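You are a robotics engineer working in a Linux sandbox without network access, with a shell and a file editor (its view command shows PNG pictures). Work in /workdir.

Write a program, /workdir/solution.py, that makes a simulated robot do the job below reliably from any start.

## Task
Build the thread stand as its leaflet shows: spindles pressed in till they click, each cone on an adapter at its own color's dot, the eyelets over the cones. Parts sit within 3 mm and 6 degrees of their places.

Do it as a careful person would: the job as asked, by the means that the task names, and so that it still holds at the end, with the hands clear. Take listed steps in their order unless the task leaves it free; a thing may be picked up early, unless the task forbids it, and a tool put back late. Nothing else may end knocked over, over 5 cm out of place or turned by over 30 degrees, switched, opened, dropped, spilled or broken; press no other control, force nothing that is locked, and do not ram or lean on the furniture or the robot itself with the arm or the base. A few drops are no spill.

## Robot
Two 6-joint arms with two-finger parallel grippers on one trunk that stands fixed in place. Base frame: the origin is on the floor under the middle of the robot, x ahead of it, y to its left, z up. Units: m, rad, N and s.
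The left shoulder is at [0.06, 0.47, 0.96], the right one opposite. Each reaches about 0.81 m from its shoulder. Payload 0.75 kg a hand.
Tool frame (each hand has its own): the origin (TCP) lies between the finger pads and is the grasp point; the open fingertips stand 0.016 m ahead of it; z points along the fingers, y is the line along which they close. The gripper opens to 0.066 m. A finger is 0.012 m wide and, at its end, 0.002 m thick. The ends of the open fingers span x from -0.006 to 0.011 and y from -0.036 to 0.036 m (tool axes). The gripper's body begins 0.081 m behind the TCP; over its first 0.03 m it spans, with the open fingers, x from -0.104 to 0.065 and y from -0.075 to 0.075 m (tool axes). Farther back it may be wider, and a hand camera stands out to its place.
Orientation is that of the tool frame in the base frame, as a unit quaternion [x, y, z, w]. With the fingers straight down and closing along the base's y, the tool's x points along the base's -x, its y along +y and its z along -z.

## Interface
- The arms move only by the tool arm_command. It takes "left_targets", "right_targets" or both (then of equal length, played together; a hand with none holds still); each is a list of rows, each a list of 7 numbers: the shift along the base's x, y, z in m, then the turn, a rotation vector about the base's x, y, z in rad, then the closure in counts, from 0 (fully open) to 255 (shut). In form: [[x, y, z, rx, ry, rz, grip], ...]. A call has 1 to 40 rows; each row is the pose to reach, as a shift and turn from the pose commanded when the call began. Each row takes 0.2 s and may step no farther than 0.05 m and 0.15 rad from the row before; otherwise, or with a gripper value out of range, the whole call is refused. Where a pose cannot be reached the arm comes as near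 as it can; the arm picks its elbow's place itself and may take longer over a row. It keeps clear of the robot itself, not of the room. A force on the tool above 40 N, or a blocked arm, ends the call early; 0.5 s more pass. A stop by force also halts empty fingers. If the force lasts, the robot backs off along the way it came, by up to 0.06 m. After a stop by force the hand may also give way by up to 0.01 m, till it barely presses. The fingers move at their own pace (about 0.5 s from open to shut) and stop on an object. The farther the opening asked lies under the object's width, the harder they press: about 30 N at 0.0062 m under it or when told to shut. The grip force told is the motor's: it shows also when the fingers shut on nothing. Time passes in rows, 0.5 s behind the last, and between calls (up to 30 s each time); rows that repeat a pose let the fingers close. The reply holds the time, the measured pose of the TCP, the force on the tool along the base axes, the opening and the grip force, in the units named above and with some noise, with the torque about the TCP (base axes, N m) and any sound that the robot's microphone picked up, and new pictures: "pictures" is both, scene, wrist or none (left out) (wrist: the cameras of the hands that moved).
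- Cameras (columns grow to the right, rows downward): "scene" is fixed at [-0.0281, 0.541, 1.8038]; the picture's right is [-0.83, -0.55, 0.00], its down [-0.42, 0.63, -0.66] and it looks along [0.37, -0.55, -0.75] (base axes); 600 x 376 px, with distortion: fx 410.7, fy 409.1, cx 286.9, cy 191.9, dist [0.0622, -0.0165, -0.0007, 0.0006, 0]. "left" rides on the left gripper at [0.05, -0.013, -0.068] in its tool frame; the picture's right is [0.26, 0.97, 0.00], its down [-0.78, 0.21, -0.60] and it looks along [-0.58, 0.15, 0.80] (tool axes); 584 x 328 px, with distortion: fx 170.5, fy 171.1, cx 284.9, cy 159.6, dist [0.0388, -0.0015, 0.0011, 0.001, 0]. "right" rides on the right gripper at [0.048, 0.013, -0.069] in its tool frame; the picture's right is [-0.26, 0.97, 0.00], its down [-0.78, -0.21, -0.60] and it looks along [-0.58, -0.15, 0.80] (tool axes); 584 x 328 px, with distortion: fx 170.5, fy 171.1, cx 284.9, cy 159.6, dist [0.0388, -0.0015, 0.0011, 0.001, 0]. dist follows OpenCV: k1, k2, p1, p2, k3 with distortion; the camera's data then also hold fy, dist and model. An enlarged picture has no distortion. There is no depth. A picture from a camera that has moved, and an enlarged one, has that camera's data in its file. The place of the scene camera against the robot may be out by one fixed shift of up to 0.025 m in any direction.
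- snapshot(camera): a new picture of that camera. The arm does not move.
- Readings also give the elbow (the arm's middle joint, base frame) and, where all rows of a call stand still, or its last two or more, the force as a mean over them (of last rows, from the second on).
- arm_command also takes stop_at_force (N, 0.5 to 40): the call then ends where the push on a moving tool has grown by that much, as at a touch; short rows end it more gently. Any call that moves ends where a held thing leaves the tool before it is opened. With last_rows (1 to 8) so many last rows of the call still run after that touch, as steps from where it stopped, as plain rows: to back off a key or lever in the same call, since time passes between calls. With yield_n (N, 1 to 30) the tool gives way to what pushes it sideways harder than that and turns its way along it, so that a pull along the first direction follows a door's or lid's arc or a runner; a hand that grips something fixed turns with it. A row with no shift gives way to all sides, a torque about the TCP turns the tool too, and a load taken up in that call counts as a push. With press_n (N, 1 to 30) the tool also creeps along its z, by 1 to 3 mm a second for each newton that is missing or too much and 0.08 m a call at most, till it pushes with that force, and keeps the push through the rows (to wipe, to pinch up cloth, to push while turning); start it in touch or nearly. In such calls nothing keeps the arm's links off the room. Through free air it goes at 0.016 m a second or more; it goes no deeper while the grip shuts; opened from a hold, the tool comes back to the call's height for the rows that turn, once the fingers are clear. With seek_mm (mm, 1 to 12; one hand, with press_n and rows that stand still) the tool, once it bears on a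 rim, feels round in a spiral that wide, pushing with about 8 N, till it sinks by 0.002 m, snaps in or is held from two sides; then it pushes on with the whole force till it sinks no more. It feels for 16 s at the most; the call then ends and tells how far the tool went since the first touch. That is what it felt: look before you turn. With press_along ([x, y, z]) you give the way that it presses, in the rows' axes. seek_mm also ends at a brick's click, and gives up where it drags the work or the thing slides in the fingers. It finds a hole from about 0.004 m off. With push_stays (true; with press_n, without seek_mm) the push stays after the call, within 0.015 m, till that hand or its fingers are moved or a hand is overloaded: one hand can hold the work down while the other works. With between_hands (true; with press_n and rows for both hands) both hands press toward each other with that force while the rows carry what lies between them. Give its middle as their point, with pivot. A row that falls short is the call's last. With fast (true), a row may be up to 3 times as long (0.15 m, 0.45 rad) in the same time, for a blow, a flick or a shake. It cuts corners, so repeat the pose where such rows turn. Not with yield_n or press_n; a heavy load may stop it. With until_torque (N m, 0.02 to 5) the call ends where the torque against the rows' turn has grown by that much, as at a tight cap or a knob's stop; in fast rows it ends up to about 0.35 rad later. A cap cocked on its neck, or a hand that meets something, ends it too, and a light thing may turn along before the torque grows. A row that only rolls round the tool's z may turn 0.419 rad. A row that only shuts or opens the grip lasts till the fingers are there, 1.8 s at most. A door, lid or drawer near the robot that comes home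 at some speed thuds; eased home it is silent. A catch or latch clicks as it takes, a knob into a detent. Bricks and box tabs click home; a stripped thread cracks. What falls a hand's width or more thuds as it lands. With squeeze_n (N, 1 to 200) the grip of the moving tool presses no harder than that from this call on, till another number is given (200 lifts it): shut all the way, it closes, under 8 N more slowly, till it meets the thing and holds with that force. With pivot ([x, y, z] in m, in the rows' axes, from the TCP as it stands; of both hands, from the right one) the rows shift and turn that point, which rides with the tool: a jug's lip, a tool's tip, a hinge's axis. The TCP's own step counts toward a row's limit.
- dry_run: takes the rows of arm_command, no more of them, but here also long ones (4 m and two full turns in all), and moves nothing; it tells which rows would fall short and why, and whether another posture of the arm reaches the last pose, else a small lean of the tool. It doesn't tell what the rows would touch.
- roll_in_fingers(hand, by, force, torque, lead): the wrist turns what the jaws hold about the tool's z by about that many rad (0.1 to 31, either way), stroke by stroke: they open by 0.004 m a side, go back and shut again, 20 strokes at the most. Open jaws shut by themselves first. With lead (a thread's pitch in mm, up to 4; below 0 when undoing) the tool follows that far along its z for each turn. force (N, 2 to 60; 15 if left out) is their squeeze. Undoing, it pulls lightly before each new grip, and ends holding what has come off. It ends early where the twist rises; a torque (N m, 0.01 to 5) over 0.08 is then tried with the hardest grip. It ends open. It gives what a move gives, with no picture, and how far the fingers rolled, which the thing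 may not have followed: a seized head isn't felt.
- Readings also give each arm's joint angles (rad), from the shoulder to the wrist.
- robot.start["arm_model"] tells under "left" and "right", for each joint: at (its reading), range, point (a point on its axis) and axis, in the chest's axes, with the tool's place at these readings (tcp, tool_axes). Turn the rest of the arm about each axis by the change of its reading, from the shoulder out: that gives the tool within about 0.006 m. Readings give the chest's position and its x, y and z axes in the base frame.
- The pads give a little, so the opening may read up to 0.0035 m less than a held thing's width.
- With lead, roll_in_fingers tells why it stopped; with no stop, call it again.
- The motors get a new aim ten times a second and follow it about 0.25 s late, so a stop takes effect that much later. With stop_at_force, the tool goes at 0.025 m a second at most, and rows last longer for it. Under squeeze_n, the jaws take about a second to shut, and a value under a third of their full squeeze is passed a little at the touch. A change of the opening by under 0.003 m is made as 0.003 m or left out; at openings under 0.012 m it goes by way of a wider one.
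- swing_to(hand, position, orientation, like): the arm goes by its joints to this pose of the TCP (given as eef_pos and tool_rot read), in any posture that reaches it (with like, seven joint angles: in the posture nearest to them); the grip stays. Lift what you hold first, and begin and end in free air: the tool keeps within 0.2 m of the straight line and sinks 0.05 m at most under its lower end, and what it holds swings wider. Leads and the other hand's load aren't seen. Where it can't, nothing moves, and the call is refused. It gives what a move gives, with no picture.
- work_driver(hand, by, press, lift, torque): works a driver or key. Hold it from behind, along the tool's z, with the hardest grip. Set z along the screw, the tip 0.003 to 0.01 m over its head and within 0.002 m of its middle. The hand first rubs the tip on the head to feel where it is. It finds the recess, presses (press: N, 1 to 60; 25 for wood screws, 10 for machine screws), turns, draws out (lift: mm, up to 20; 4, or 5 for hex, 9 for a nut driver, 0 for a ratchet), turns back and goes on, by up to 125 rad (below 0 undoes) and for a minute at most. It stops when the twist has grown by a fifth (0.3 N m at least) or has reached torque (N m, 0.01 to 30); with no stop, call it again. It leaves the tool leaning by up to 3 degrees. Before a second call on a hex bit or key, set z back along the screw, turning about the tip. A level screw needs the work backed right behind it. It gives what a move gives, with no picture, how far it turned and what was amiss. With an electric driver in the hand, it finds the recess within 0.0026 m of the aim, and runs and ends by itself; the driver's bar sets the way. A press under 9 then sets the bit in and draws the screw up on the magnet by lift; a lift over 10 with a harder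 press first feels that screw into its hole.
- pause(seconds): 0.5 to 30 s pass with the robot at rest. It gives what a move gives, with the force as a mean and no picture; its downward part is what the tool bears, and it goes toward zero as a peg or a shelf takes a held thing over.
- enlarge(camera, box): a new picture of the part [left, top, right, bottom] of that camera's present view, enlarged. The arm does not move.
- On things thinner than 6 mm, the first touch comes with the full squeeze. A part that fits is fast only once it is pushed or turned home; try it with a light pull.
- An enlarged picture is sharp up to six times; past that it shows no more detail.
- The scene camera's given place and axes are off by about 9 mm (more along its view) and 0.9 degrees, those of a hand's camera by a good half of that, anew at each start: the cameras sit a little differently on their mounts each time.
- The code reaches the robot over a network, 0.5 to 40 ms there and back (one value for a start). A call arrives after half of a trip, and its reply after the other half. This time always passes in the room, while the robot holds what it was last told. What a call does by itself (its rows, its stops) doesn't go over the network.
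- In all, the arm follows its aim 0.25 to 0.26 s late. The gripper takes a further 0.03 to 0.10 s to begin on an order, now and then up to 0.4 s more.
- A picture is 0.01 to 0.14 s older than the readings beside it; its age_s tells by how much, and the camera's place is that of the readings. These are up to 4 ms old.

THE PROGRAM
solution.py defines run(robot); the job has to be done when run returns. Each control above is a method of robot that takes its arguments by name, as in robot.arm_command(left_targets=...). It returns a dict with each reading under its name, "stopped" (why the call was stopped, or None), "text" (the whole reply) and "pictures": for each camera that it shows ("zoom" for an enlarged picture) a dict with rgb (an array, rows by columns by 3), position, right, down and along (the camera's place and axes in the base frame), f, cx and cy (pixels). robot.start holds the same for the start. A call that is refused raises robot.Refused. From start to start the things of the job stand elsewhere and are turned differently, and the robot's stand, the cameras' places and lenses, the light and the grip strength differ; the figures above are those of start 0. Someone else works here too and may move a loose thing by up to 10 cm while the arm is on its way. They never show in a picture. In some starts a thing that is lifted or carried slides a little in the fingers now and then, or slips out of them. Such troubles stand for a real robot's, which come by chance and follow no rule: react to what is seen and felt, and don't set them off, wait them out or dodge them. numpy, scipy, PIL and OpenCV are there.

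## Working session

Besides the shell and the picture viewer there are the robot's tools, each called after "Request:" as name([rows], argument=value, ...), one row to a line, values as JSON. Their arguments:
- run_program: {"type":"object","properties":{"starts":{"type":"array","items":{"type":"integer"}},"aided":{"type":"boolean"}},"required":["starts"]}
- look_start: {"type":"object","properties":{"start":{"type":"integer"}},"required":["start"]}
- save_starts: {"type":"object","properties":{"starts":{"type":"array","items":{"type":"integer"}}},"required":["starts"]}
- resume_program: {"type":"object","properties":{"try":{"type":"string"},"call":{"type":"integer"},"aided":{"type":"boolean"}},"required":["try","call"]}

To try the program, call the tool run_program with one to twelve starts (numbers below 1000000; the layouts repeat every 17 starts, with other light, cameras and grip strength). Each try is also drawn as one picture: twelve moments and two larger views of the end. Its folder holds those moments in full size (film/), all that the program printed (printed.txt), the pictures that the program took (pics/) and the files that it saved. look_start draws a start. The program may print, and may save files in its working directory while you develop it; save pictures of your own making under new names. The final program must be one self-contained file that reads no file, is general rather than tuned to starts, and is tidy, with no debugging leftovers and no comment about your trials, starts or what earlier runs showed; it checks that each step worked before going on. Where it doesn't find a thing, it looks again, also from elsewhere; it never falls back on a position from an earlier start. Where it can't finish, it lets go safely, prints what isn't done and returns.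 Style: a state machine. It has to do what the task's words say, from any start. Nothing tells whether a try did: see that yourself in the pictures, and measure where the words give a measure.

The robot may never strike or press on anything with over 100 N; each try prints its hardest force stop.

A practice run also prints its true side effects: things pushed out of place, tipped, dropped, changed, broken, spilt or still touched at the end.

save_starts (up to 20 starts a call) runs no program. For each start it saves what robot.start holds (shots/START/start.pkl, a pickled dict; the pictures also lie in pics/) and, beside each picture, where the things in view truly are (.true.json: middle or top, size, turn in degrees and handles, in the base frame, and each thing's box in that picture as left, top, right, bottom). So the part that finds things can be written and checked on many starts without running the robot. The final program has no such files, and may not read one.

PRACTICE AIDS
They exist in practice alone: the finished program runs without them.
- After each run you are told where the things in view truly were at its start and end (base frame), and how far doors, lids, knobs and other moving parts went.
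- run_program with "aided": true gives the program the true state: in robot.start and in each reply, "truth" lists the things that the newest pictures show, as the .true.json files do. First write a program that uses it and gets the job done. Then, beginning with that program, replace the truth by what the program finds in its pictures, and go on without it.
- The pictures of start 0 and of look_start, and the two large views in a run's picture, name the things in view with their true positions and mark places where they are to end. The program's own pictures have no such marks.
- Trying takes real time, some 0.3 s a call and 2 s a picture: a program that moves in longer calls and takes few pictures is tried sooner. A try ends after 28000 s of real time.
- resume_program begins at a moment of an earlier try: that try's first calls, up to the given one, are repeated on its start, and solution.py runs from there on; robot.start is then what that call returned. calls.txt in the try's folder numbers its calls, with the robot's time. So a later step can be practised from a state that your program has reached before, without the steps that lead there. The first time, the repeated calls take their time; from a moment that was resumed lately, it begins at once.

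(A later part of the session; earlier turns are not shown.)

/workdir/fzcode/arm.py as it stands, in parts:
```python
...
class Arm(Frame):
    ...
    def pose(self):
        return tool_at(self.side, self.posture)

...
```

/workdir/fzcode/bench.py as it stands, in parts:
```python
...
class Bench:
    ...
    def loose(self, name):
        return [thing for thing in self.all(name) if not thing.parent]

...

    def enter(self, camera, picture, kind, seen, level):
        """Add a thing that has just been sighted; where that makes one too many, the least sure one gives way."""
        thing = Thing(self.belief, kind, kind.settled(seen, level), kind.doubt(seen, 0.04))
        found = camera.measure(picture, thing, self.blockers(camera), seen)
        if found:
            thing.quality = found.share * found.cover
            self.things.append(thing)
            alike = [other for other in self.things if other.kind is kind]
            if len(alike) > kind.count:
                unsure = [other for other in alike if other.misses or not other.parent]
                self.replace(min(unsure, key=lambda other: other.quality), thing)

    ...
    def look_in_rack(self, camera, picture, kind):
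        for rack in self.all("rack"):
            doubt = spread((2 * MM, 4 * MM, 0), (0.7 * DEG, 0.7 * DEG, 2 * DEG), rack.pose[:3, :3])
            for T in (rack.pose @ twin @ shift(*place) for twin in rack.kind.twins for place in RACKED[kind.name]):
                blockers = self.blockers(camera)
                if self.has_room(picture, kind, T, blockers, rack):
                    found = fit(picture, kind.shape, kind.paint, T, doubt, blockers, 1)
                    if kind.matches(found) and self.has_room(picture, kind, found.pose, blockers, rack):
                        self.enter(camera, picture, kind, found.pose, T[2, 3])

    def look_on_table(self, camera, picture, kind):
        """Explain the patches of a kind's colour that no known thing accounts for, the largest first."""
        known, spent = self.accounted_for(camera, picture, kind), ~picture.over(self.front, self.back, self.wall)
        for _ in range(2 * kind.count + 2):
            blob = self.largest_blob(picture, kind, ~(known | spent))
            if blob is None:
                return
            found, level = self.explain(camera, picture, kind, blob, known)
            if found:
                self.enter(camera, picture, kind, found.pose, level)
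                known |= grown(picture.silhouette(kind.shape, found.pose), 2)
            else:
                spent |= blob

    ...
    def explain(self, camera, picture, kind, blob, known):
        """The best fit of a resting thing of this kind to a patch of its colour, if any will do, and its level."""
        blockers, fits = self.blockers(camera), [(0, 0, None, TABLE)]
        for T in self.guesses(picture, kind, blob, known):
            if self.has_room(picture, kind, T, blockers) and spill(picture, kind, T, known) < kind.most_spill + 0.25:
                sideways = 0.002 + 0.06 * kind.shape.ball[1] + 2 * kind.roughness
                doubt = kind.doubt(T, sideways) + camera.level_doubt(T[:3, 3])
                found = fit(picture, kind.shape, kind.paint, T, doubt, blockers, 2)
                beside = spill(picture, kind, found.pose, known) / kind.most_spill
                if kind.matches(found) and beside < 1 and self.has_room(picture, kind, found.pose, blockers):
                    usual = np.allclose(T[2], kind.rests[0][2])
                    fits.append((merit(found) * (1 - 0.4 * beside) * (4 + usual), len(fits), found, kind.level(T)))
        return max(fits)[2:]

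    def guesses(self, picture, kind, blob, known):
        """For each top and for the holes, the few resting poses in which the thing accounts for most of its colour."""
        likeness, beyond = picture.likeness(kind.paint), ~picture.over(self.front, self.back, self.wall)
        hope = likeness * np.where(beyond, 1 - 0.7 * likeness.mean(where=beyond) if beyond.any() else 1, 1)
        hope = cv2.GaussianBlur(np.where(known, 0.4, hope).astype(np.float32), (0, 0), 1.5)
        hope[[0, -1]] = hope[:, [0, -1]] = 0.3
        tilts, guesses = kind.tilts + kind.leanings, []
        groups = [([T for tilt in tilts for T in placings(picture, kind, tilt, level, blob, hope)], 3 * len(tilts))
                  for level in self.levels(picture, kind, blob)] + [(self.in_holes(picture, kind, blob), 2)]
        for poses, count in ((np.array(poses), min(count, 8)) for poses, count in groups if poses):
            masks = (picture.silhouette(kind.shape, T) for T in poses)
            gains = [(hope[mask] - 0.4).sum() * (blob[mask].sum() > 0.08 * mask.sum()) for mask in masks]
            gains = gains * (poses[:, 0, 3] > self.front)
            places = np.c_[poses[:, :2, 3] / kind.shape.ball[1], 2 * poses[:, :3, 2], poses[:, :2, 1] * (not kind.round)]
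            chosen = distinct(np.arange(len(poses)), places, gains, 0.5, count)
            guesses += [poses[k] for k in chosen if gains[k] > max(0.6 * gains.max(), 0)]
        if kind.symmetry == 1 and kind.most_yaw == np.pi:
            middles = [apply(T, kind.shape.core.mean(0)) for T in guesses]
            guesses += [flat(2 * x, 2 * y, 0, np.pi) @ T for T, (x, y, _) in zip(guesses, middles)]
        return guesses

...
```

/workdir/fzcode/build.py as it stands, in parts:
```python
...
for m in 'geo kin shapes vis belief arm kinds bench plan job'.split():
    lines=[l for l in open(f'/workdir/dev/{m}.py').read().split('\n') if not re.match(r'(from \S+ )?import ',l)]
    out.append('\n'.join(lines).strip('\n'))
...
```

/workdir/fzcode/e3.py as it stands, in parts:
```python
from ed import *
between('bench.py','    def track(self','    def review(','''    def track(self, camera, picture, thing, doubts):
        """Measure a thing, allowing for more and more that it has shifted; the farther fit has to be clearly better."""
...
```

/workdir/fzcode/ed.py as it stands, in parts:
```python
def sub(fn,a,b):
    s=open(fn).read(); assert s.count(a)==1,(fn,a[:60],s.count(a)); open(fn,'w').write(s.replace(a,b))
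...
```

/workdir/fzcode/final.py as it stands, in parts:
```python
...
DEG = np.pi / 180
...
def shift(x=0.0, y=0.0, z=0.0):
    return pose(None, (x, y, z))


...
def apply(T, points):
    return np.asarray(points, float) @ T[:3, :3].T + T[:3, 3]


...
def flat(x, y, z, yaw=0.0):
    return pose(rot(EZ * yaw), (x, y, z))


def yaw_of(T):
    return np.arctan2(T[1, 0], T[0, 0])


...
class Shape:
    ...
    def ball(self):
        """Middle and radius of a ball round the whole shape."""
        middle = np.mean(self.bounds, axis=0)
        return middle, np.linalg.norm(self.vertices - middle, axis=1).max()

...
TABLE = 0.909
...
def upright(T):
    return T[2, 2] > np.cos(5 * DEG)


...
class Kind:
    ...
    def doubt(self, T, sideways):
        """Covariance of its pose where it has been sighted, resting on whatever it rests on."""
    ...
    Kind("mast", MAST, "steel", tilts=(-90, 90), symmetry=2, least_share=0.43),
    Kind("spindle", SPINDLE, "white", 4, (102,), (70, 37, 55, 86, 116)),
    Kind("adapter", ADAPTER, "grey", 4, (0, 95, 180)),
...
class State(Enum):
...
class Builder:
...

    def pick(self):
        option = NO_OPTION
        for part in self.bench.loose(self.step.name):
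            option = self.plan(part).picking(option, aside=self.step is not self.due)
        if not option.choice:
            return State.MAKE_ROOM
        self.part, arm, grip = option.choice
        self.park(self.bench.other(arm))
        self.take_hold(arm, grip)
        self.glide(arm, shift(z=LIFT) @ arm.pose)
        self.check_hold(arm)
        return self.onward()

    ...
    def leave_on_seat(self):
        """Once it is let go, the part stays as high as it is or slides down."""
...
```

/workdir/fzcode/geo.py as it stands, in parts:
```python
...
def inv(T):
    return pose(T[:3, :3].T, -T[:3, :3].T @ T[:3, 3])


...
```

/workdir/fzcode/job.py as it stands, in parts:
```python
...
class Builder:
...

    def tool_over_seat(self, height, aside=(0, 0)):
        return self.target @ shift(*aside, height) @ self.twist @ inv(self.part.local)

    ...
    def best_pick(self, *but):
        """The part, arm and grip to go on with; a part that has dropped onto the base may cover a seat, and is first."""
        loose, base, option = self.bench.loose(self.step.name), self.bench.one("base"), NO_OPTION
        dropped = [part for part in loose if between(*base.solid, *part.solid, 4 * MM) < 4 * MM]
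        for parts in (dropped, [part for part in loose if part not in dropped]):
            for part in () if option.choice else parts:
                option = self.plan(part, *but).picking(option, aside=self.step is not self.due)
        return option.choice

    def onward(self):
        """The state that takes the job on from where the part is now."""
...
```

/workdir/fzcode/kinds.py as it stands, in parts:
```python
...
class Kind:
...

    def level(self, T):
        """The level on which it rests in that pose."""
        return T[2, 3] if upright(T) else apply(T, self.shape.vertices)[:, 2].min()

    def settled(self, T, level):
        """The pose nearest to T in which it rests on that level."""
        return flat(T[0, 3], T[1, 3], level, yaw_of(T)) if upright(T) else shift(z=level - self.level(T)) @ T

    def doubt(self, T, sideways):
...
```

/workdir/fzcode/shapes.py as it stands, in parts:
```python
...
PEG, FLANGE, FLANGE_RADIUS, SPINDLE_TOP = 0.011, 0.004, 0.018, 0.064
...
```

```bash
cd /workdir/dev; cat ed.py; cat > /tmp/e1.py <<'EOF'
import sys; sys.path.insert(0,'/workdir/dev')
from ed import *
sub('kinds.py', '''    def level(self, T):
        """The level on which it rests in that pose."""
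        return T[2, 3] if upright(T) else apply(T, self.shape.vertices)[:, 2].min()

    def settled(self, T, level):
        """The pose nearest to T in which it rests on that level."""
        return flat(T[0, 3], T[1, 3], level, yaw_of(T)) if upright(T) else shift(z=level - self.level(T)) @ T
''', '''    def settled(self, T, guess):
        """The pose nearest to T in which it rests on the same level as in the guessed pose."""
        if upright(guess):
            return flat(T[0, 3], T[1, 3], guess[2, 3], yaw_of(T))
        level, lowest = (apply(S, self.shape.vertices)[:, 2].min() for S in (guess, T))
        return shift(z=level - lowest) @ T
''')
sub('kinds.py', '(70, 37, 55, 86, 116)', '(70, 37, 55, 86, 116, 130, 145)')
sub('bench.py', '''    def enter(self, camera, picture, kind, seen, level):''', '''    def enter(self, camera, picture, kind, seen, guess):''')
sub('bench.py', '''kind.settled(seen, level), kind.doubt(seen, 0.04))''', '''kind.settled(seen, guess), kind.doubt(guess, 0.04))''')
sub('bench.py', '''self.enter(camera, picture, kind, found.pose, T[2, 3])''', '''self.enter(camera, picture, kind, found.pose, T)''')
sub('bench.py', '''            found, level = self.explain(camera, picture, kind, blob, known)
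            if found:
                self.enter(camera, picture, kind, found.pose, level)''', '''            found, guess = self.explain(camera, picture, kind, blob, known)
            if found:
                self.enter(camera, picture, kind, found.pose, guess)''')
sub('bench.py', '''if any will do, and its level."""''', '''if any will do, and its guess."""''')
sub('bench.py', '''[(0, 0, None, TABLE)]''', '''[(0, 0, None, None)]''')
sub('bench.py', '''len(fits), found, kind.level(T)))''', '''len(fits), found, T))''')
sub('bench.py', '''            places = np.c_[poses[:, :2, 3] / kind.shape.ball[1], 2 * poses[:, :3, 2], poses[:, :2, 1] * (not kind.round)]
''', '''            headings = poses[:, :2, 1] * (not kind.round)
            places = np.c_[poses[:, :2, 3] / kind.shape.ball[1], 2 * poses[:, :3, 2], headings]
''')
sub('job.py', '''"""The part, arm and grip to go on with; a part that has dropped onto the base may cover a seat, and is first."""''',
 '''"""The part, arm and grip to go on with; a part that lies on the base may cover a seat, and goes first."""''')
sub('job.py', '''    def pick(self):
        choice = self.best_pick()
''', '''    def pick(self):
        for self.part in self.bench.loose(self.step.name) if self.step.clicks else ():
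            if self.is_on and self.part.pose[2, 2] > np.cos(10 * DEG):
                self.leave_on_seat()
                return State.CHECK_SEAT
        self.part, choice = None, self.best_pick()
''')
EOF
python /tmp/e1.py; grep -n "\.level(\|settled(" *.py | grep -v final.py; cat a1.py; cat harness.py; cat arm.py
```

```text
def sub(fn,a,b):
    s=open(fn).read(); assert s.count(a)==1,(fn,a[:60],s.count(a)); open(fn,'w').write(s.replace(a,b))
def between(fn,a,b,new):
    s=open(fn).read(); assert s.count(a)==1,(fn,a,s.count(a)); i=s.index(a); j=s.index(b,i+1) if b else len(s); open(fn,'w').write(s[:i]+new+s[j:])
bench.py:162:        thing = Thing(self.belief, kind, kind.settled(seen, guess), kind.doubt(guess, 0.04))
kinds.py:63:    def settled(self, T, guess):
from harness import *
import json
D='/workdir/runs/036_start306/pics/'
def data(n): f=glob.glob(D+f'{n:03d}_*.png')[0]; return dict(json.load(open(f[:-4]+'.json')),rgb=cv2.imread(f)[...,::-1])
class R:
    q=list(range(56,63))
    def snapshot(s,camera,box=None): d=data(s.q.pop(0)); return {'pictures':{camera:d,'zoom':d}}
    enlarge=snapshot
B=load(sorted(glob.glob('/workdir/runs/037_start306/st/*PICK*'))[0],R()); b=B.bench
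t=min(b.all('spindle'),key=lambda t:t.middle[1]); b.miss(t); ims=[]
def rep(cam,p):
    t0=time.process_time(); b.study(cam,p); print(cam.name,f'{time.process_time()-t0:.1f}s')
    for t in b.all('spindle'):
        if t.middle[1]<0: print('  ',(inv(b.one('base').pose@shift(*HOLES[0]))@t.pose)[:3,3]/MM,angle(t.pose[:3,2],EZ)/DEG,t.quality)
    p.pose=cam.pose; im=draw(p,[t.solid for t in b.all('spindle')]); c=p.project(apply(b.one('base').pose,HOLES[0])[None])[0].astype(int); ims.append(cv2.resize(im[max(c[1]-100,0):c[1]+100,max(c[0]-100,0):c[0]+100],(400,400)))
rep(b.overview,b.panorama())
a=b.arms[1]; a.camera_error=np.zeros(3); rep(a.camera,a.camera.develop(data(78)))
sheet(ims,2)
"""dev only: logging, state pickles, overlays"""
import os; os.environ['OMP_NUM_THREADS']=os.environ['OPENBLAS_NUM_THREADS']='1'
import resource,sys,time,pickle,glob,re,traceback
import job,shapes,kinds,belief,arm as armmod,bench as benchmod,plan
from job import *
from dbg import draw,label,mmdeg,sheet
cv2.setNumThreads(1)
np.set_printoptions(precision=2,suppress=True,linewidth=200)
def angle(a,b): return np.arccos(np.clip(unit(a)@unit(b),-1,1))
SH={k:v for k,v in vars(shapes).items() if isinstance(v,Shape)}
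LOG=None
def log(*a):
    if LOG: print(*a,file=LOG,flush=True)
class Rec:
    def __init__(s,r,n=0): s.r=r; s.start=r.start; s.n=n; s.truth=[]; s.Refused=getattr(r,'Refused',Exception); s.last=None; s.moves=[]
    def __getattr__(s,name):
        f=getattr(s.r,name)
        def call(**k):
            s.n+=1; r=f(**k); s.last=r
            if r.get('truth'): s.truth=r['truth']
            if name=='arm_command':
                side='left' if 'left_targets' in k else 'right'; rows=k[side+'_targets']
                s.moves.append((s.n,side,np.array(rows),r[side+'_joint angles'],r[side+'_eef_pos'],r[side+'_tool_rot'],r['stopped'],'press_n' in k,r['t'])); pickle.dump((s.moves,{a:b for a,b in s.start.items() if a!='pictures'}),open('moves.pkl','wb'))
                ex={a:b for a,b in k.items() if a not in('left_targets','right_targets','pictures')}
                snd=[l for l in r['text'].split('\n') if not re.match(r'((t|left_\w+( \w+)?|right_\w+( \w+)?|chest \w+|truth|stops so far):|\w+ joints allow|stopped in row)',l) and l.strip()]
                log(f"#{s.n} {side[0]} {len(rows)} rows g{rows[-1][6]} {ex or ''} F{np.array(r[side+'_force'])} w{r[side+'_grip_width']*1e3:.1f} {r['stopped'] or ''} {' | '.join(snd)[:500]}")
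            return r
        return call
class Pk(pickle.Pickler):
    def persistent_id(s,o):
        if isinstance(o,Rec): return 'robot'
        if o is CORNER[0]: return 'corner:'
        if isinstance(o,Shape): return 'shape:'+next((k for k,v in SH.items() if v is o),'THIMBLE')
        if isinstance(o,Kind): return 'kind:'+o.name
class Un(pickle.Unpickler):
    def persistent_load(s,p):
        if p=='robot': return s.robot
        a,b=p.split(':'); return CORNER[0] if a=='corner' else SH[b] if a=='shape' else KINDS.get(b)
Bench.give=0.0
def load(fn,robot=None):
    u=Un(open(fn,'rb')); u.robot=robot; return u.load()
def save(b,fn): Pk(open(fn,'wb')).dump(b)
def desc(g):
    pt=apply(g.pose,(PAD_MIDDLE,0,.006))
    return f"h{pt[2]*1e3:.0f} w{g.width*1e3:.0f}/{g.opening*1e3:.0f} l{np.sign(-g.pose[2,0]+1e-9)*angle(g.pose[:3,2],-EZ)/DEG:.0f} c{g.cost:.1f}"
REC=None; PIC={}
def flush():
    if PIC.get('im') is not None: cv2.imwrite(f"ov/{PIC['n']:03d}.jpg",label(PIC['im'],f"{PIC['n']} "+' '.join(PIC['txt'])),[1,88])
    PIC.clear()
def install():
    M0=Camera.measure; G0=Arm.glide; T0=Arm.travel
    def measure(s,picture,thing,blockers,seen=None):
        T=inv(s.pose)@thing.pose; f=M0(s,picture,thing,blockers,seen)
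        if PIC.get('p') is not picture: flush(); PIC.update(p=picture,n=REC.n,im=None,txt=[])
        d=gap(inv(s.pose)@thing.pose,T); picture.pose=s.pose
        PIC['im']=draw(picture,[thing.solid],blockers=blockers,im=PIC['im'],col=(255,0,255) if f else (0,0,255)); PIC['txt'].append(thing.kind.name[:4]+(f'{f.share:.2f}' if f else 'X'))
        log(f"   #{REC.n} {s.name} {'new ' if seen is not None else ''}{thing.kind.name} "+(f"sh{f.share:.2f} cov{f.cover:.2f} sup{f.support:.0f} d{mmdeg(d)}" if f else 'FAILED'))
        return f
    def glide(s,T,*a,**k):
        r=G0(s,T,*a,**k); log(f'      glide miss {mmdeg(gap(s.pose,T))}'); return r
    def travel(s,way):
        r=T0(s,way); log(f'      travel {len(way)-1} legs miss {mmdeg(gap(s.pose,tool_at(s.side,way[-1])))} q{s.joints} off{s.offset/DEG} st{s.stickiness}'); return r
    S0=Builder.sight; P0=Arm.push; H0=Builder.take_hold
    def sight(s,camera):
        r=S0(s,camera); log(f'      sight {camera.name} h{s.height/MM:.1f} miss{apply(inv(s.target)@s.part.pose,EZ*-PEG*s.step.clicks)[:2]/MM} tilt{mmdeg(gap(s.part.pose,s.target@s.twist))[3:]} sd{s.height_doubt/MM:.2f}'); return r
    def push(s,q,point,force):
        z=s.pose[2,3]; r=P0(s,q,point,force); log(f'      push {-force[2]} sank {(z-s.pose[2,3])/MM:.1f} click {s.clicked}'); return r
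    def take_hold(s,arm,g):
        log(f'      GRIP {arm.side} {desc(g)} at {s.part.middle} tilt {angle(s.part.pose[:3,2],EZ)/DEG:.0f}'); return H0(s,arm,g)
    Builder.sight=sight; Arm.push=push; Builder.take_hold=take_hold
    def say(*a):
        print(f'#{REC.n}',*a); log('!!',*a)
        if sys.exc_info()[0] not in (None,Setback): traceback.print_exc(file=sys.stdout)
    job.print=say
    C0=Arm.come_down; K0=Arm.sink
    def come_down(s,T):
        r=C0(s,T); log(f'      stroke miss {mmdeg(gap(s.pose,T))} trim {s.trim*1e3}'); return r
    def sink(s,d):
        T=s.pose; r=K0(s,d); log(f'      sink {d/MM:.0f} moved {mmdeg(gap(s.pose,T))}'); return r
    Arm.come_down=come_down; Arm.sink=sink
    Camera.measure=measure; Arm.glide=glide; Arm.travel=travel
def run(robot,resume=None,until=lambda b:False,tweak=None):
    global LOG,REC
    LOG=open('log.txt','w'); os.makedirs('ov',exist_ok=True); os.makedirs('st',exist_ok=True); install()
    REC=Rec(robot,resume[1] if resume else 0); t0=time.time()
    b=load(sorted(glob.glob(f'/workdir/runs/{resume[0]}/st/{resume[1]:04d}_*'))[0],REC) if resume else Builder(REC)
    if tweak: tweak(b)
    try:
        while b.state is not State.END and not until(b):
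            k=sum(1 for s in b.steps if s.part)
            log(f"== call {REC.n} {b.state.name} {b.step.name if b.step else ''} done {k} wall {time.time()-t0:.0f} cpu {time.process_time():.0f}")
            save(b,f'st/{REC.n:04d}_{b.state.name}.pkl'); b.advance()
    except Exception: traceback.print_exc(file=sys.stdout)
    flush(); save(b,f'st/{REC.n:04d}_zend.pkl'); pickle.dump(REC.truth,open('truth.pkl','wb'))
    print(f'done {sum(1 for s in b.steps if s.part)} calls {REC.n} wall {time.time()-t0:.0f} cpu {time.process_time():.0f} rss {resource.getrusage(0).ru_maxrss//1024}')
def inject(robot,p):
    """test only: let go of loads at random moments of a carry"""
    rng=np.random.default_rng(int(time.time()*1e3+os.getpid())%2**31); C0=Arm.command; T0=Arm.travel; G0=Arm.glide; on=[False]
    def command(s,aims):
        if on[0] and s.load and s.width>EMPTY and len(aims)>5 and rng.random()<p:
            n=int(rng.integers(3,len(aims)-1)); C0(s,aims[:n]); t=s.load
            m=f'#{REC.n} DROP {t.kind.name} {s.side} at {t.middle} row {n}/{len(aims)}'; print(m); log('!! '+m)
            s.closure=int(np.clip((OPEN-s.width-.012)*COUNTS_PER_M,0,SHUT)); C0(s,[aims[n]]*3); s.closure=SHUT; C0(s,[aims[n]]*3); s.aim=s.aim_for(s.posture); return False
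        return C0(s,aims)
    def travel(s,way):
        on[0]=True; r=T0(s,way); on[0]=False; return r
    def glide(s,T,*a,**k):
        on[0]=abs(T[2,3]-s.pose[2,3]-LIFT)<1e-4; r=G0(s,T,*a,**k); on[0]=False; return r
    Arm.command=command; Arm.travel=travel; Arm.glide=glide
from belief import *

# ---------------------------------------------------------------- arms

STIFFNESS = np.array([110, 250, 235, 50, 80, 12])
# How far each joint gives to gravity for each metre that upper arm, forearm and hand reach out from it.
DROOP = np.array([(0, 52, 0, 0, 0, 0), (0, 37, 29, 0, 0, 0), (0, 11, 17, 43, 27, 0)]) * 1e-3
# How far each joint trails its aim when it bears no load.
FRICTION = np.array([5.2, 1.7, 2.6, 2.4, 0.8, 3.9]) * 1e-3
OFFSET_DOUBT = np.array([1.3, 1.1, 1.6, 2.8, 2.2, 3.3]) * DEG
OFFSET_DRIFT = np.array([0.15, 0.2, 0.25, 0.5, 0.5, 0.5]) * DEG
AIM_DOUBT = 0.004
# How far each joint is drawn back before a stroke, so that it has got going when it arrives.
RUN_UP = np.array([8, 10, 12, 15, 15, 15]) * 1e-3
JOINT_SIGNS = {"left": np.array([-1, 1, 1, -1, 1, -1]), "right": np.ones(6)}
COUNTS_PER_M, SHUT, EMPTY = 3876, 255, 0.4 * MM


class Arm(Frame):
    """The true tool frame of one arm: its joint readings, corrected by learnt offsets."""

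    def __init__(self, belief, robot, side):
        self.robot, self.side, self.offset = robot, side, np.zeros(6)
        self.read(robot.start)
        reach = jacobian(side, self.joints, self.reading[:3, 3])[:3] / (9 * MM)
        super().__init__(belief, np.eye(4), np.linalg.inv(np.diag(OFFSET_DOUBT ** -2) + reach.T @ reach))
        self.stickiness, self.servo_doubt = np.ones(6), np.tile(np.diag([AIM_DOUBT, 0.3]) ** 2, (6, 1, 1))
        self.aim, self.trim, self.strokes = self.aim_for(self.posture), np.zeros(6), 0
        self.closure, self.load, self.grip, self.clicked = 0, None, None, False
        self.camera = Camera(belief, robot, side, self)

    def read(self, reply):
        """The joint angles are told more coarsely than the tool's position, so they only give its turn."""
        turned = tool_at(self.side, np.delete(reply[self.side + "_joint angles"], 2) * JOINT_SIGNS[self.side])
        self.reading = pose(turned[:3, :3], reply[self.side + "_eef_pos"])
        self.joints, self.width = joints_for(self.side, self.reading), reply[self.side + "_grip_width"]
        self.camera_error = None

    def creep_to(self, told):
        """Follow the tool by the pose that comes with a picture, which is off by a small shift at each posture."""
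        if self.camera_error is None:
            self.camera_error = told[:3, 3] - self.reading[:3, 3]
        self.joints = joints_for(self.side, shift(*-self.camera_error) @ told)

    def nudge(self, d):
        self.offset = self.offset + d

    @property
    def posture(self):
        return self.joints + self.offset

    @property
    def pose(self):
        return tool_at(self.side, self.posture)

    def slope(self, point):
        J = np.zeros((6, len(self.belief.cov)))
        J[:, self.index] = jacobian(self.side, self.posture, point)
        return J

    def body(self, q=None):
        """The (shape, pose) pairs of hand and arm, as they are or at a posture."""
        points, _, tool = chain(self.side, self.posture if q is None else q)
        links = [(LINK, along(points[k + 1] - points[k], points[k])) for k in (1, 2)]
        return [(fingers(self.width), tool), (PALM[self.side], tool)] + links

    def slip_doubt(self, times=1):
        """Covariance of how the load may slide and swing between the pads in one carry, or so many times as far."""
        slide, squeeze = 2 * MM * times, min(times, 2)
        return spread((slide, 0.6 * MM * squeeze, slide), np.array([1.5 * squeeze, 4 * times, 1.5 * squeeze]) * DEG,
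                      pivot=-self.load.local[:3, 3])

    def aim_for(self, q, heading=0):
        """What to ask of the soft joints so that they come to the true posture q, turning the way of `heading`."""
        points, axes, tool = chain(self.side, q)
        links = np.diff(np.r_[points[1:4], [tool[:3, 3]]], axis=0)
        droop = (DROOP * (np.cross(links, EZ) @ axes.T)).sum(0)
        return q - self.offset + droop + heading * self.stickiness * (FRICTION + np.abs(droop) / 2)

    def learn_servo(self, q, heading):
        """Correct each joint's aim and friction by how far it stopped short of q."""
        trail = (self.aim_for(q, heading) - self.aim_for(q)) / self.stickiness
        H = np.c_[np.abs(heading), trail]
        link = np.einsum("jab,jb->ja", self.servo_doubt, H)
        gain = link / ((link * H).sum(1, keepdims=True) + 0.0012 ** 2)
        self.servo_doubt -= gain[:, :, None] * link[:, None, :]
        shortfall = (q - self.posture).clip(-0.015, 0.015)
        self.aim = self.aim - gain[:, 0] * shortfall
        self.stickiness = (self.stickiness + gain[:, 1] * shortfall).clip(0.4, 2.5)

    def command(self, aims):
        """Play the aims with the present closure; tells whether they ran to their end."""
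        before, start = self.joints, tool_at(self.side, self.aim)
        rows = [[*map(float, gap(tool_at(self.side, q), start)), self.closure] for q in aims]
        reply = self.robot.arm_command(**{self.side + "_targets": rows}, pictures="none")
        self.aim = aims[-1]
        self.read(reply)
        self.clicked |= any(line.startswith("heard") and ("snap" in line or "click" in line)
                            for line in reply["text"].splitlines())
        travelled = np.abs(self.joints - before).sum() + 0.02
        self.loosen(np.diag(OFFSET_DRIFT ** 2) * travelled / 2)
        self.servo_doubt += np.diag([0.003, 0.05]) ** 2 * min(travelled, 1)
        if self.load:
            self.load.loosen(self.slip_doubt() * min(travelled, 1))
        if reply["stopped"]:
            self.aim = self.aim_for(self.posture)
            self.servo_doubt[:, 0, 0] += AIM_DOUBT ** 2
        return not reply["stopped"]

    def send(self, aims):
        aims = spaced(self.side, [self.aim, *aims], 0.045, 0.14)
        return all(self.command(aims[k:k + 40]) for k in range(0, len(aims), 40))

    def leading(self, postures):
        """The aims that take the joints through closely spaced postures, and the way each joint last turns."""
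        aims, last, heading = [], self.posture, np.zeros(6)
        for q in postures:
            moves = np.abs(q - last) > 0.001
            heading, last = np.where(moves, np.sign(q - last), heading), np.where(moves, q, last)
            aims.append(self.aim_for(q, heading))
        return aims, heading

    def follow(self, postures, free=True):
        """Go through the postures and rest at the last; `free` says that nothing is touched there."""
        aims, heading = self.leading(postures)
        arrived = self.send(aims + 2 * aims[-1:] + [self.aim_for(postures[-1])])
        if free and arrived:
            self.learn_servo(postures[-1], heading)
        return arrived

    def glide(self, T, step=0.012, free=True):
        """Take the true tool to T in a straight line."""
        return self.follow(line_of_postures(self.side, self.pose, T, step), free)

    def travel(self, way):
        self.trim, self.strokes = np.zeros(6), 0
        return self.follow(spaced(self.side, way, 0.03, 0.1))

    def come_down(self, T):
        """Come straight down to T. Such strokes repeat closely, so each one trims the aim of the next."""
        postures = line_of_postures(self.side, shift(z=0.009) @ T, T, 0.002)
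        top, end = postures[0], postures[-1]
        heading = np.where(end - top < -0.0004, -1, 1)
        drawn = [self.aim_for(top, -heading)] + 2 * [self.aim_for(top - heading * RUN_UP, -heading)]
        stroke = [self.aim_for(q, heading) for q in (top, *postures, end, end)]
        arrived = self.send(np.array(drawn + stroke) + self.trim)
        self.strokes += 1
        self.trim = self.trim + (0.35 + 0.55 / self.strokes ** 2) * (end - self.posture).clip(-0.02, 0.02)
        return arrived

    def sink(self, depth):
        """Carry the last stroke on, with no joint turning back."""
        step = joints_for(self.side, shift(z=-depth) @ self.pose) - self.posture
        return self.send(self.aim + np.outer((1 / 3, 2 / 3, 1, 1), step))

    def push(self, q, point, force):
        """Aim so far past the posture q that a point of the hand bears on what it touches with just this force."""
        J = jacobian(self.side, q, point)
        heading = np.sign(np.linalg.solve(J, np.r_[force, 0, 0, 0]))
        return self.send(np.linspace(self.aim, self.aim_for(q, heading) + force @ J[:3] / STIFFNESS, 4)[[1, 2, 3, 3]])

    def relax(self):
        """Stop bearing on anything."""
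        return self.send([self.aim_for(self.posture)])

    def open_to(self, width):
        self.closure = int(np.clip((OPEN - width) * COUNTS_PER_M, 0, SHUT))
        self.command(2 * [self.aim])


def spaced(side, postures, shift_step, turn_step):
    """The postures after the first, with as many between them as keep the tool's steps within bounds."""
    out = []
    for a, b in zip(postures, postures[1:]):
        for n in range(1, 200):
            qs = np.linspace(a, b, n + 1)
            tools = [tool_at(side, q) for q in qs]
            steps = np.array([gap(T, S) for T, S in zip(tools[1:], tools)]).reshape(-1, 2, 3)
            if (np.linalg.norm(steps, axis=2) < (shift_step, turn_step)).all():
                break
        out += list(qs[1:])
    return out


def line_of_postures(side, start, end, step):
    d = gap(end, start)
    n = int(max(np.linalg.norm(d[:3]), np.linalg.norm(d[3:]) * 0.2) / step) + 1
    return joints_for(side, np.array([moved(start, d * k / n) for k in range(1, n + 1)]))
```

```bash
cd /workdir/dev; cat > /tmp/e2.py <<'EOF'
import sys; sys.path.insert(0,'/workdir/dev')
from ed import *
sub('job.py', '''        for self.part in self.bench.loose(self.step.name) if self.step.clicks else ():
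            if self.is_on and self.part.pose[2, 2] > np.cos(10 * DEG):
                self.leave_on_seat()
                return State.CHECK_SEAT
        self.part, choice = None, self.best_pick()
''', '''        self.part = next(filter(self.stands_in_hole, self.bench.loose(self.step.name)), None)
        if self.part:
            self.leave_on_seat()
            return self.onward()
        choice = self.best_pick()
''')
sub('job.py', '''    def tool_over_seat(self, height, aside=(0, 0)):''', '''    def stands_in_hole(self, part):
        """Whether a loose part is a spindle that stands about upright in this step's hole; it may be locked there."""
        T = inv(self.target) @ part.pose
        return self.step.clicks and np.linalg.norm(T[:3, 3]) < PEG and T[2, 2] > np.cos(10 * DEG)

    def tool_over_seat(self, height, aside=(0, 0)):''')
EOF
python /tmp/e2.py; grep -n "^PEG\|PEG," shapes.py | head; python a1.py; grep -n "FAIL\|no .* within\|Trace\|####" ../v/fz1.txt | grep -B1 -v "####"; ls ../data/fz
```

```text
148:PEG, FLANGE, FLANGE_RADIUS, SPINDLE_TOP = 0.011, 0.004, 0.018, 0.064
scene 4.8s
   [-2.95 -1.14  7.21] 24.63245730505519 0.783065062976664
right 0.6s
   [-3.06 -0.8   7.78] 24.643671223519192 0.783065062976664
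1:#### seed 100
18:mast    !!! MAKE_ROOM no mast is within sight and reach
--
122:#### seed 106
130:spindle !!! MAKE_ROOM no spindle is within sight and reach
0.pkl
1.pkl
10.pkl
100.pkl
101.pkl
102.pkl
103.pkl
104.pkl
105.pkl
106.pkl
107.pkl
108.pkl
109.pkl
11.pkl
110.pkl
111.pkl
112.pkl
113.pkl
114.pkl
115.pkl
116.pkl
117.pkl
118.pkl
119.pkl
12.pkl
120.pkl
13.pkl
14.pkl
15.pkl
16.pkl
17.pkl
18.pkl
19.pkl
2.pkl
20.pkl
21.pkl
22.pkl
23.pkl
24.pkl
25.pkl
26.pkl
27.pkl
28.pkl
29.pkl
3.pkl
30.pkl
31.pkl
32.pkl
33.pkl
34.pkl
35.pkl
36.pkl
37.pkl
38.pkl
4.pkl
5.pkl
6.pkl
7.pkl
8.pkl
9.pkl
fail100_12.pkl
fail106_3.pkl
fail12_3.pkl
fail16_3.pkl
fail27_0.pkl
fail29_3.pkl
fail4_3.pkl
fail5_1.pkl
fail8_3.pkl
```

```bash
cd /workdir/dev; cat fuzz.py topv.py dg.py; sed -n 1,20p ../v/fz1.txt; sed -n 122,132p ../v/fz1.txt
```

```text
"""paper runs on made-up layouts: fuzz.py from to"""
import paper as PP
from paper import *
def room(b,t,T):
    return Space([o.solid for o in b.things if o is not t]).room(t.kind.shape,T,.05)
def mutate(B,rng):
    b=B.bench; f=b.front; U=rng.uniform
    gone=shift(0,0,5)
    for t in b.all('spindle'): t.local=gone
    def jiggle(ts,dx,dy,dyaw,least):
        old=[t.local for t in ts]; c=old[0][:3,3]
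        for t in ts: t.local=gone
        for _ in range(50):
            M=shift(*(c+(U(-dx,dx),U(-dy,dy),0)))@flat(0,0,0,U(-dyaw,dyaw)*DEG)@shift(*-c)
            if all(room(b,t,M@T)>least and apply(M@T,t.kind.shape.vertices)[:,0].min()>f+.012 for t,T in zip(ts,old)): break
        else: M=np.eye(4)
        for t,T in zip(ts,old): t.local=M@T
    jiggle([b.one('rack'),b.one('mast')],.03,.02,10,.01); jiggle([b.one('base')],.02,.02,8,.012)
    if rng.random()<.3: t=b.one('bar'); m=t.middle; t.local=flat(2*m[0],2*m[1],0,np.pi)@t.local
    jiggle([b.one('bar')],.015,.015,4,.01)
    for t in b.things:
        if t.kind.name=='adapter': jiggle([t],.025,.025,0,.012)
        if 'cone' in t.kind.name: jiggle([t],.025,.025,0,.015)
    rack=b.one('rack'); R=rack.pose
    if (inv(R)@b.one('mast').pose)[1,3]>0: R=R@rack.kind.twins[1]
    modes=[rng.choice(3,p=(.27,.55,.18)) for _ in range(4)]
    for mode,t,h in sorted(zip(modes,b.all('spindle'),RACK_HOLES),key=lambda x:x[0]):
        H=R@shift(*h)
        if mode==0: t.local=H; continue
        for k in range(3000):
            T=flat(H[0,3]+U(-.07,.11),H[1,3]+U(-.1,.09),0,U(-np.pi,np.pi))@t.kind.resting(102 if mode==1 or k>2500 else 70); r=room(b,t,T)
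            if apply(T,t.kind.shape.ball[0])[0]<f+.012 or apply(T,t.kind.shape.vertices)[:,0].min()<f-.01: continue
            if mode==2 and k<=2500:
                if 0<r<.002 and rack.kind.shape.distance(apply(inv(rack.pose)@T,[(0,0,z) for z in np.arange(.03,.064,.003)])).min()<.0075: break
            elif r>.001: break
        t.local=T
    if seed_now[0]>=100:
        for t in b.things:
            if t.kind.shape not in HANDLED or t.kind.name=='spindle' or rng.random()>.3: continue
            T0=t.local; t.local=gone; drop=rng.random()<.4
            for k in range(300):
                a,r=U(0,6.3),U(.04,.1); d=r*np.array([np.cos(a),np.sin(a),0])
                T=flat(T0[0,3]+d[0],T0[1,3]+d[1],0,U(-3.14,3.14))@t.kind.resting(t.kind.tilts[rng.integers(len(t.kind.tilts))] if t.kind.name!='adapter' else 95) if drop or t.kind.name=='mast' else shift(*d)@T0
                V=apply(T,t.kind.shape.vertices)
                if room(b,t,T)>.008 and V[:,0].min()>f+.01 and V[:,1].min()>b.wall+.02: print('moved',t.kind.name,T[:2,3],'drop' if drop else ''); break
            else: T=T0
            t.local=T
seed_now=[0]
_load=PP.load
def run1(seed):
    rng=np.random.default_rng(seed); seed_now[0]=seed
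    def load(fn): B=_load(fn); mutate(B,rng); save(B,f'../data/fz/{seed}.pkl'); return B
    PP.load=load; PP.save=lambda B,fn:save(B,f'../data/fz/fail{seed}_{B.steps.index(B.step)}.pkl')
    print(f'#### seed {seed}'); PP.paper(seed%17)
if __name__=='__main__':
    os.makedirs('../data/fz',exist_ok=True)
    for s in range(int(sys.argv[1]),int(sys.argv[2])):
        try: run1(s)
        except Exception: traceback.print_exc(file=sys.stdout); OUT.clear()
"""top view of pickled states: topv.py files -> v/a.png"""
from harness import *
def view(B,x0=None,y0=-0.25,y1=0.45,S=900):
    b=B.bench; x0=b.front-.03; W=int((y1-y0)*S); H=int(.36*S)
    im=np.full((H,W,3),60,np.uint8); px=lambda P:np.c_[(y1-P[:,1])*S,H-(P[:,0]-x0)*S]
    cv2.line(im,(0,H-int(.03*S)),(W,H-int(.03*S)),(0,0,255),1)
    col=dict(base=(170,200,200),rack=(40,120,200),spindle=(255,255,255),mast=(200,160,120),leaflet=(120,120,120),adapter=(150,150,150))
    for t in sorted(b.things,key=lambda t:t.corners[:,2].max()):
        P=apply(t.pose,t.kind.shape.cloud); P=P[np.argsort(P[:,2])]
        for p,z in zip(px(P),P[:,2]): cv2.circle(im,tuple(p.astype(int).tolist()),2,tuple(float(c*min(1,.6+8*(z-TABLE))) for c in col.get(t.kind.name,(90,170,90))),-1)
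    return im
if __name__=='__main__':
    sheet([label(view(load(f)),f.split('/')[-1]) for f in sys.argv[1:]],2)
from harness import *
from collections import Counter
def worst(space,names,stages):
    w=(0,'')
    for si,parts in enumerate(stages):
        for pi,((shape,T),(least,ample)) in enumerate(zip(parts,AT_WORK)):
            _,y,z=apply(T,shape.vertices).min(0)
            rs=[(z-TABLE,'table')]+[(between(shape,T,*s,ample),n) for s,n in zip(space.solids,names)]
            r,n=min(rs)
            if r-least<w[0]: w=(r-least,f'{n}/{"FPA"[pi]}{si}')
    return w
for f in sys.argv[1:] if __name__=="__main__" else []:
    B=load(f); b=B.bench; B.step=B.due
    for part in b.loose('spindle'):
        P=B.plan(part); tools=part.pose@P.poses; names=[t.kind.name for t in b.things if t is not part]+['corner']
        print(f,part.middle,part.pose[:3,2],'front',round(b.front,3))
        for arm in b.arms:
            e=ease(arm.side,tools,LIFT); low=np.array([(tools[...,2,:3]@s.vertices.T).min(-1)+tools[...,2,3]-TABLE for s,_ in hand('right',tools,.025)])
            ok=np.isfinite(e)&(low[0]>-.002)&(low[1]>0); on=P.onward_estimates(arm); out=[]
            for k,j in np.argwhere(ok):
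                g=P.grips[k]; w=worst(P.space,names,backing(arm.side,tools[k,j],g.opening))
                out.append((-w[0],f'{desc(g)} roll{np.arcsin(tools[k,j,2,1])/DEG:.0f} e{e[k,j]:.1f} on{on[k]:.0f} {w[0]/MM:.1f} {w[1]}'))
            print('  ',arm.side,ok.sum(),[s for _,s in sorted(out)[:4]])
#### seed 100
moved red cone [ 0.33 -0.55] 
moved mast [0.33 0.05] 
moved adapter [ 0.39 -0.26] 
== L15
spindle pick 5.8 9s pick 5.8 pick 5.4 L:h16 w11/25 l-75 c0.7 pass 1.8[0.18 0.11 0.11] R:h50 w11/25 l30 c1.4 seat 0.2 q[ 0.8 0.5 1.3 0.1 0.9 -0.1]
spindle pick 5.7 pick 5.7 L:h24 w11/25 l105 c0.9 pass 1.7[ 0.15 -0.09  0.11] R:h50 w11/25 l15 c1.4 seat 0.1 q[ 0.7 0.5 1.1 -0.  1.2 0.1]
spindle pick 5.7 L:h17 w11/25 l90 c1.1 pass 1.8[0.11 0.13 0.11] R:h45 w11/25 l15 c1.4 seat 0.1 q[ 0.6 0.3 1.4 0.  1.2 -0. ]
spindle pick 6.7 3s L:h24 w11/25 l120 c1.7 pass 2.0[ 0.11 -0.    0.11] R:h45 w11/25 l0 c1.4 seat 0.0 q[ 0.5 0.4 1.2 -0.  1.5 -0.1]
adapter pick 2.0 R:h19 w22/36 l30 c1.3 seat 0.7 q[ 0.9 0.5 1.2 -0.1 1.  0.3]
adapter pick 1.6 pick 1.6 R:h19 w22/36 l15 c1.2 seat 0.5 q[ 0.7 0.5 1.1 0.  1.3 -0.2]
adapter pick 1.5 R:h19 w22/36 l0 c1.1 seat 0.4 q[ 0.6 0.6 0.9 -0.  1.7 -0.5]
adapter pick 1.5 R:h19 w22/36 l0 c1.1 seat 0.4 q[ 0.5 0.4 1.1 -0.  1.6 -0.6]
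red con pick 0.8 R:h55 w34/48 l30 c0.4 seat 0.2 q[ 0.8 0.5 1.2 0.  1. -0.1]
yellow  pick 0.6 R:h55 w34/48 l15 c0.5 seat 0.1 q[ 0.7 0.5 1.1 -0.  1.3 0.1]
green c pick 0.5 R:h55 w34/48 l15 c0.5 seat 0.1 q[ 0.6 0.3 1.3 0.  1.2 -0. ]
blue co pick 0.5 R:h55 w34/48 l15 c0.5 seat 0.1 q[ 0.5 0.2 1.4 0.  1.2 -0.2]
mast    !!! MAKE_ROOM no mast is within sight and reach
bar     pick 5.5 R:h19 w32/42 l30 c3.5 seat 0.3 q[ 0.7 0.4 0.9 -0.3 1.3 0.6]
cpu 50
#### seed 106
moved green cone [ 0.39 -0.39] 
moved adapter [ 0.41 -0.01] 
moved adapter [ 0.39 -0.06] drop
== L4
spindle pick 7.6 42s pick 5.6 L:h16 w11/25 l-75 c0.7 pass 2.1[0.15 0.11 0.14] R:h50 w11/25 l30 c1.4 seat 0.2 q[ 0.8 0.6 1. -0.1 1.  0.2]
spindle pick 7.0 6s pick 7.0 4s L:h19 w11/25 l60 c1.7 pass 2.7[0.1  0.01 0.09] R:h54 w11/25 l45 c1.9 seat 0.5 q[ 0.6 0.3 1.6 0.4 0.5 -0.6]
spindle pick 7.0 5s L:h19 w11/25 l60 c1.7 pass 3.3[0.09 0.02 0.09] R:h54 w11/25 l45 c1.9 seat 0.5 q[ 0.5 0.2 1.8 0.6 0.5 -0.8]
spindle !!! MAKE_ROOM no spindle is within sight and reach
adapter pick 2.1 R:h19 w22/36 l30 c1.3 seat 0.8 q[ 0.8 0.7 0.8 -0.2 1.2 0.5]
adapter pick 12.3 3s pick 1.8 pick 1.8 R:h19 w22/36 l15 c1.2 seat 0.6 q[ 0.7 0.6 0.8 -0.  1.4 0.1]
```

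```bash
cd /workdir/dev; python topv.py ../data/fz/fail100_12.pkl ../data/fz/fail106_3.pkl; python dg.py ../data/fz/fail106_3.pkl
```

```text
../data/fz/fail106_3.pkl [ 0.61 -0.01  0.92] [ 0.67 -0.71 -0.21] front 0.339
   left 0 []
   right 23 ['h27 w11/21 l-75 c2.7 roll-44 e1.0 on1 -11.1 base/P0', 'h27 w11/21 l75 c3.4 roll44 e1.8 on1 -12.3 base/P1', 'h19 w11/21 l75 c3.3 roll44 e0.9 on1 -12.4 spindle/P1', 'h18 w11/19 l75 c2.4 roll44 e2.0 on1 -12.7 spindle/P1']
```

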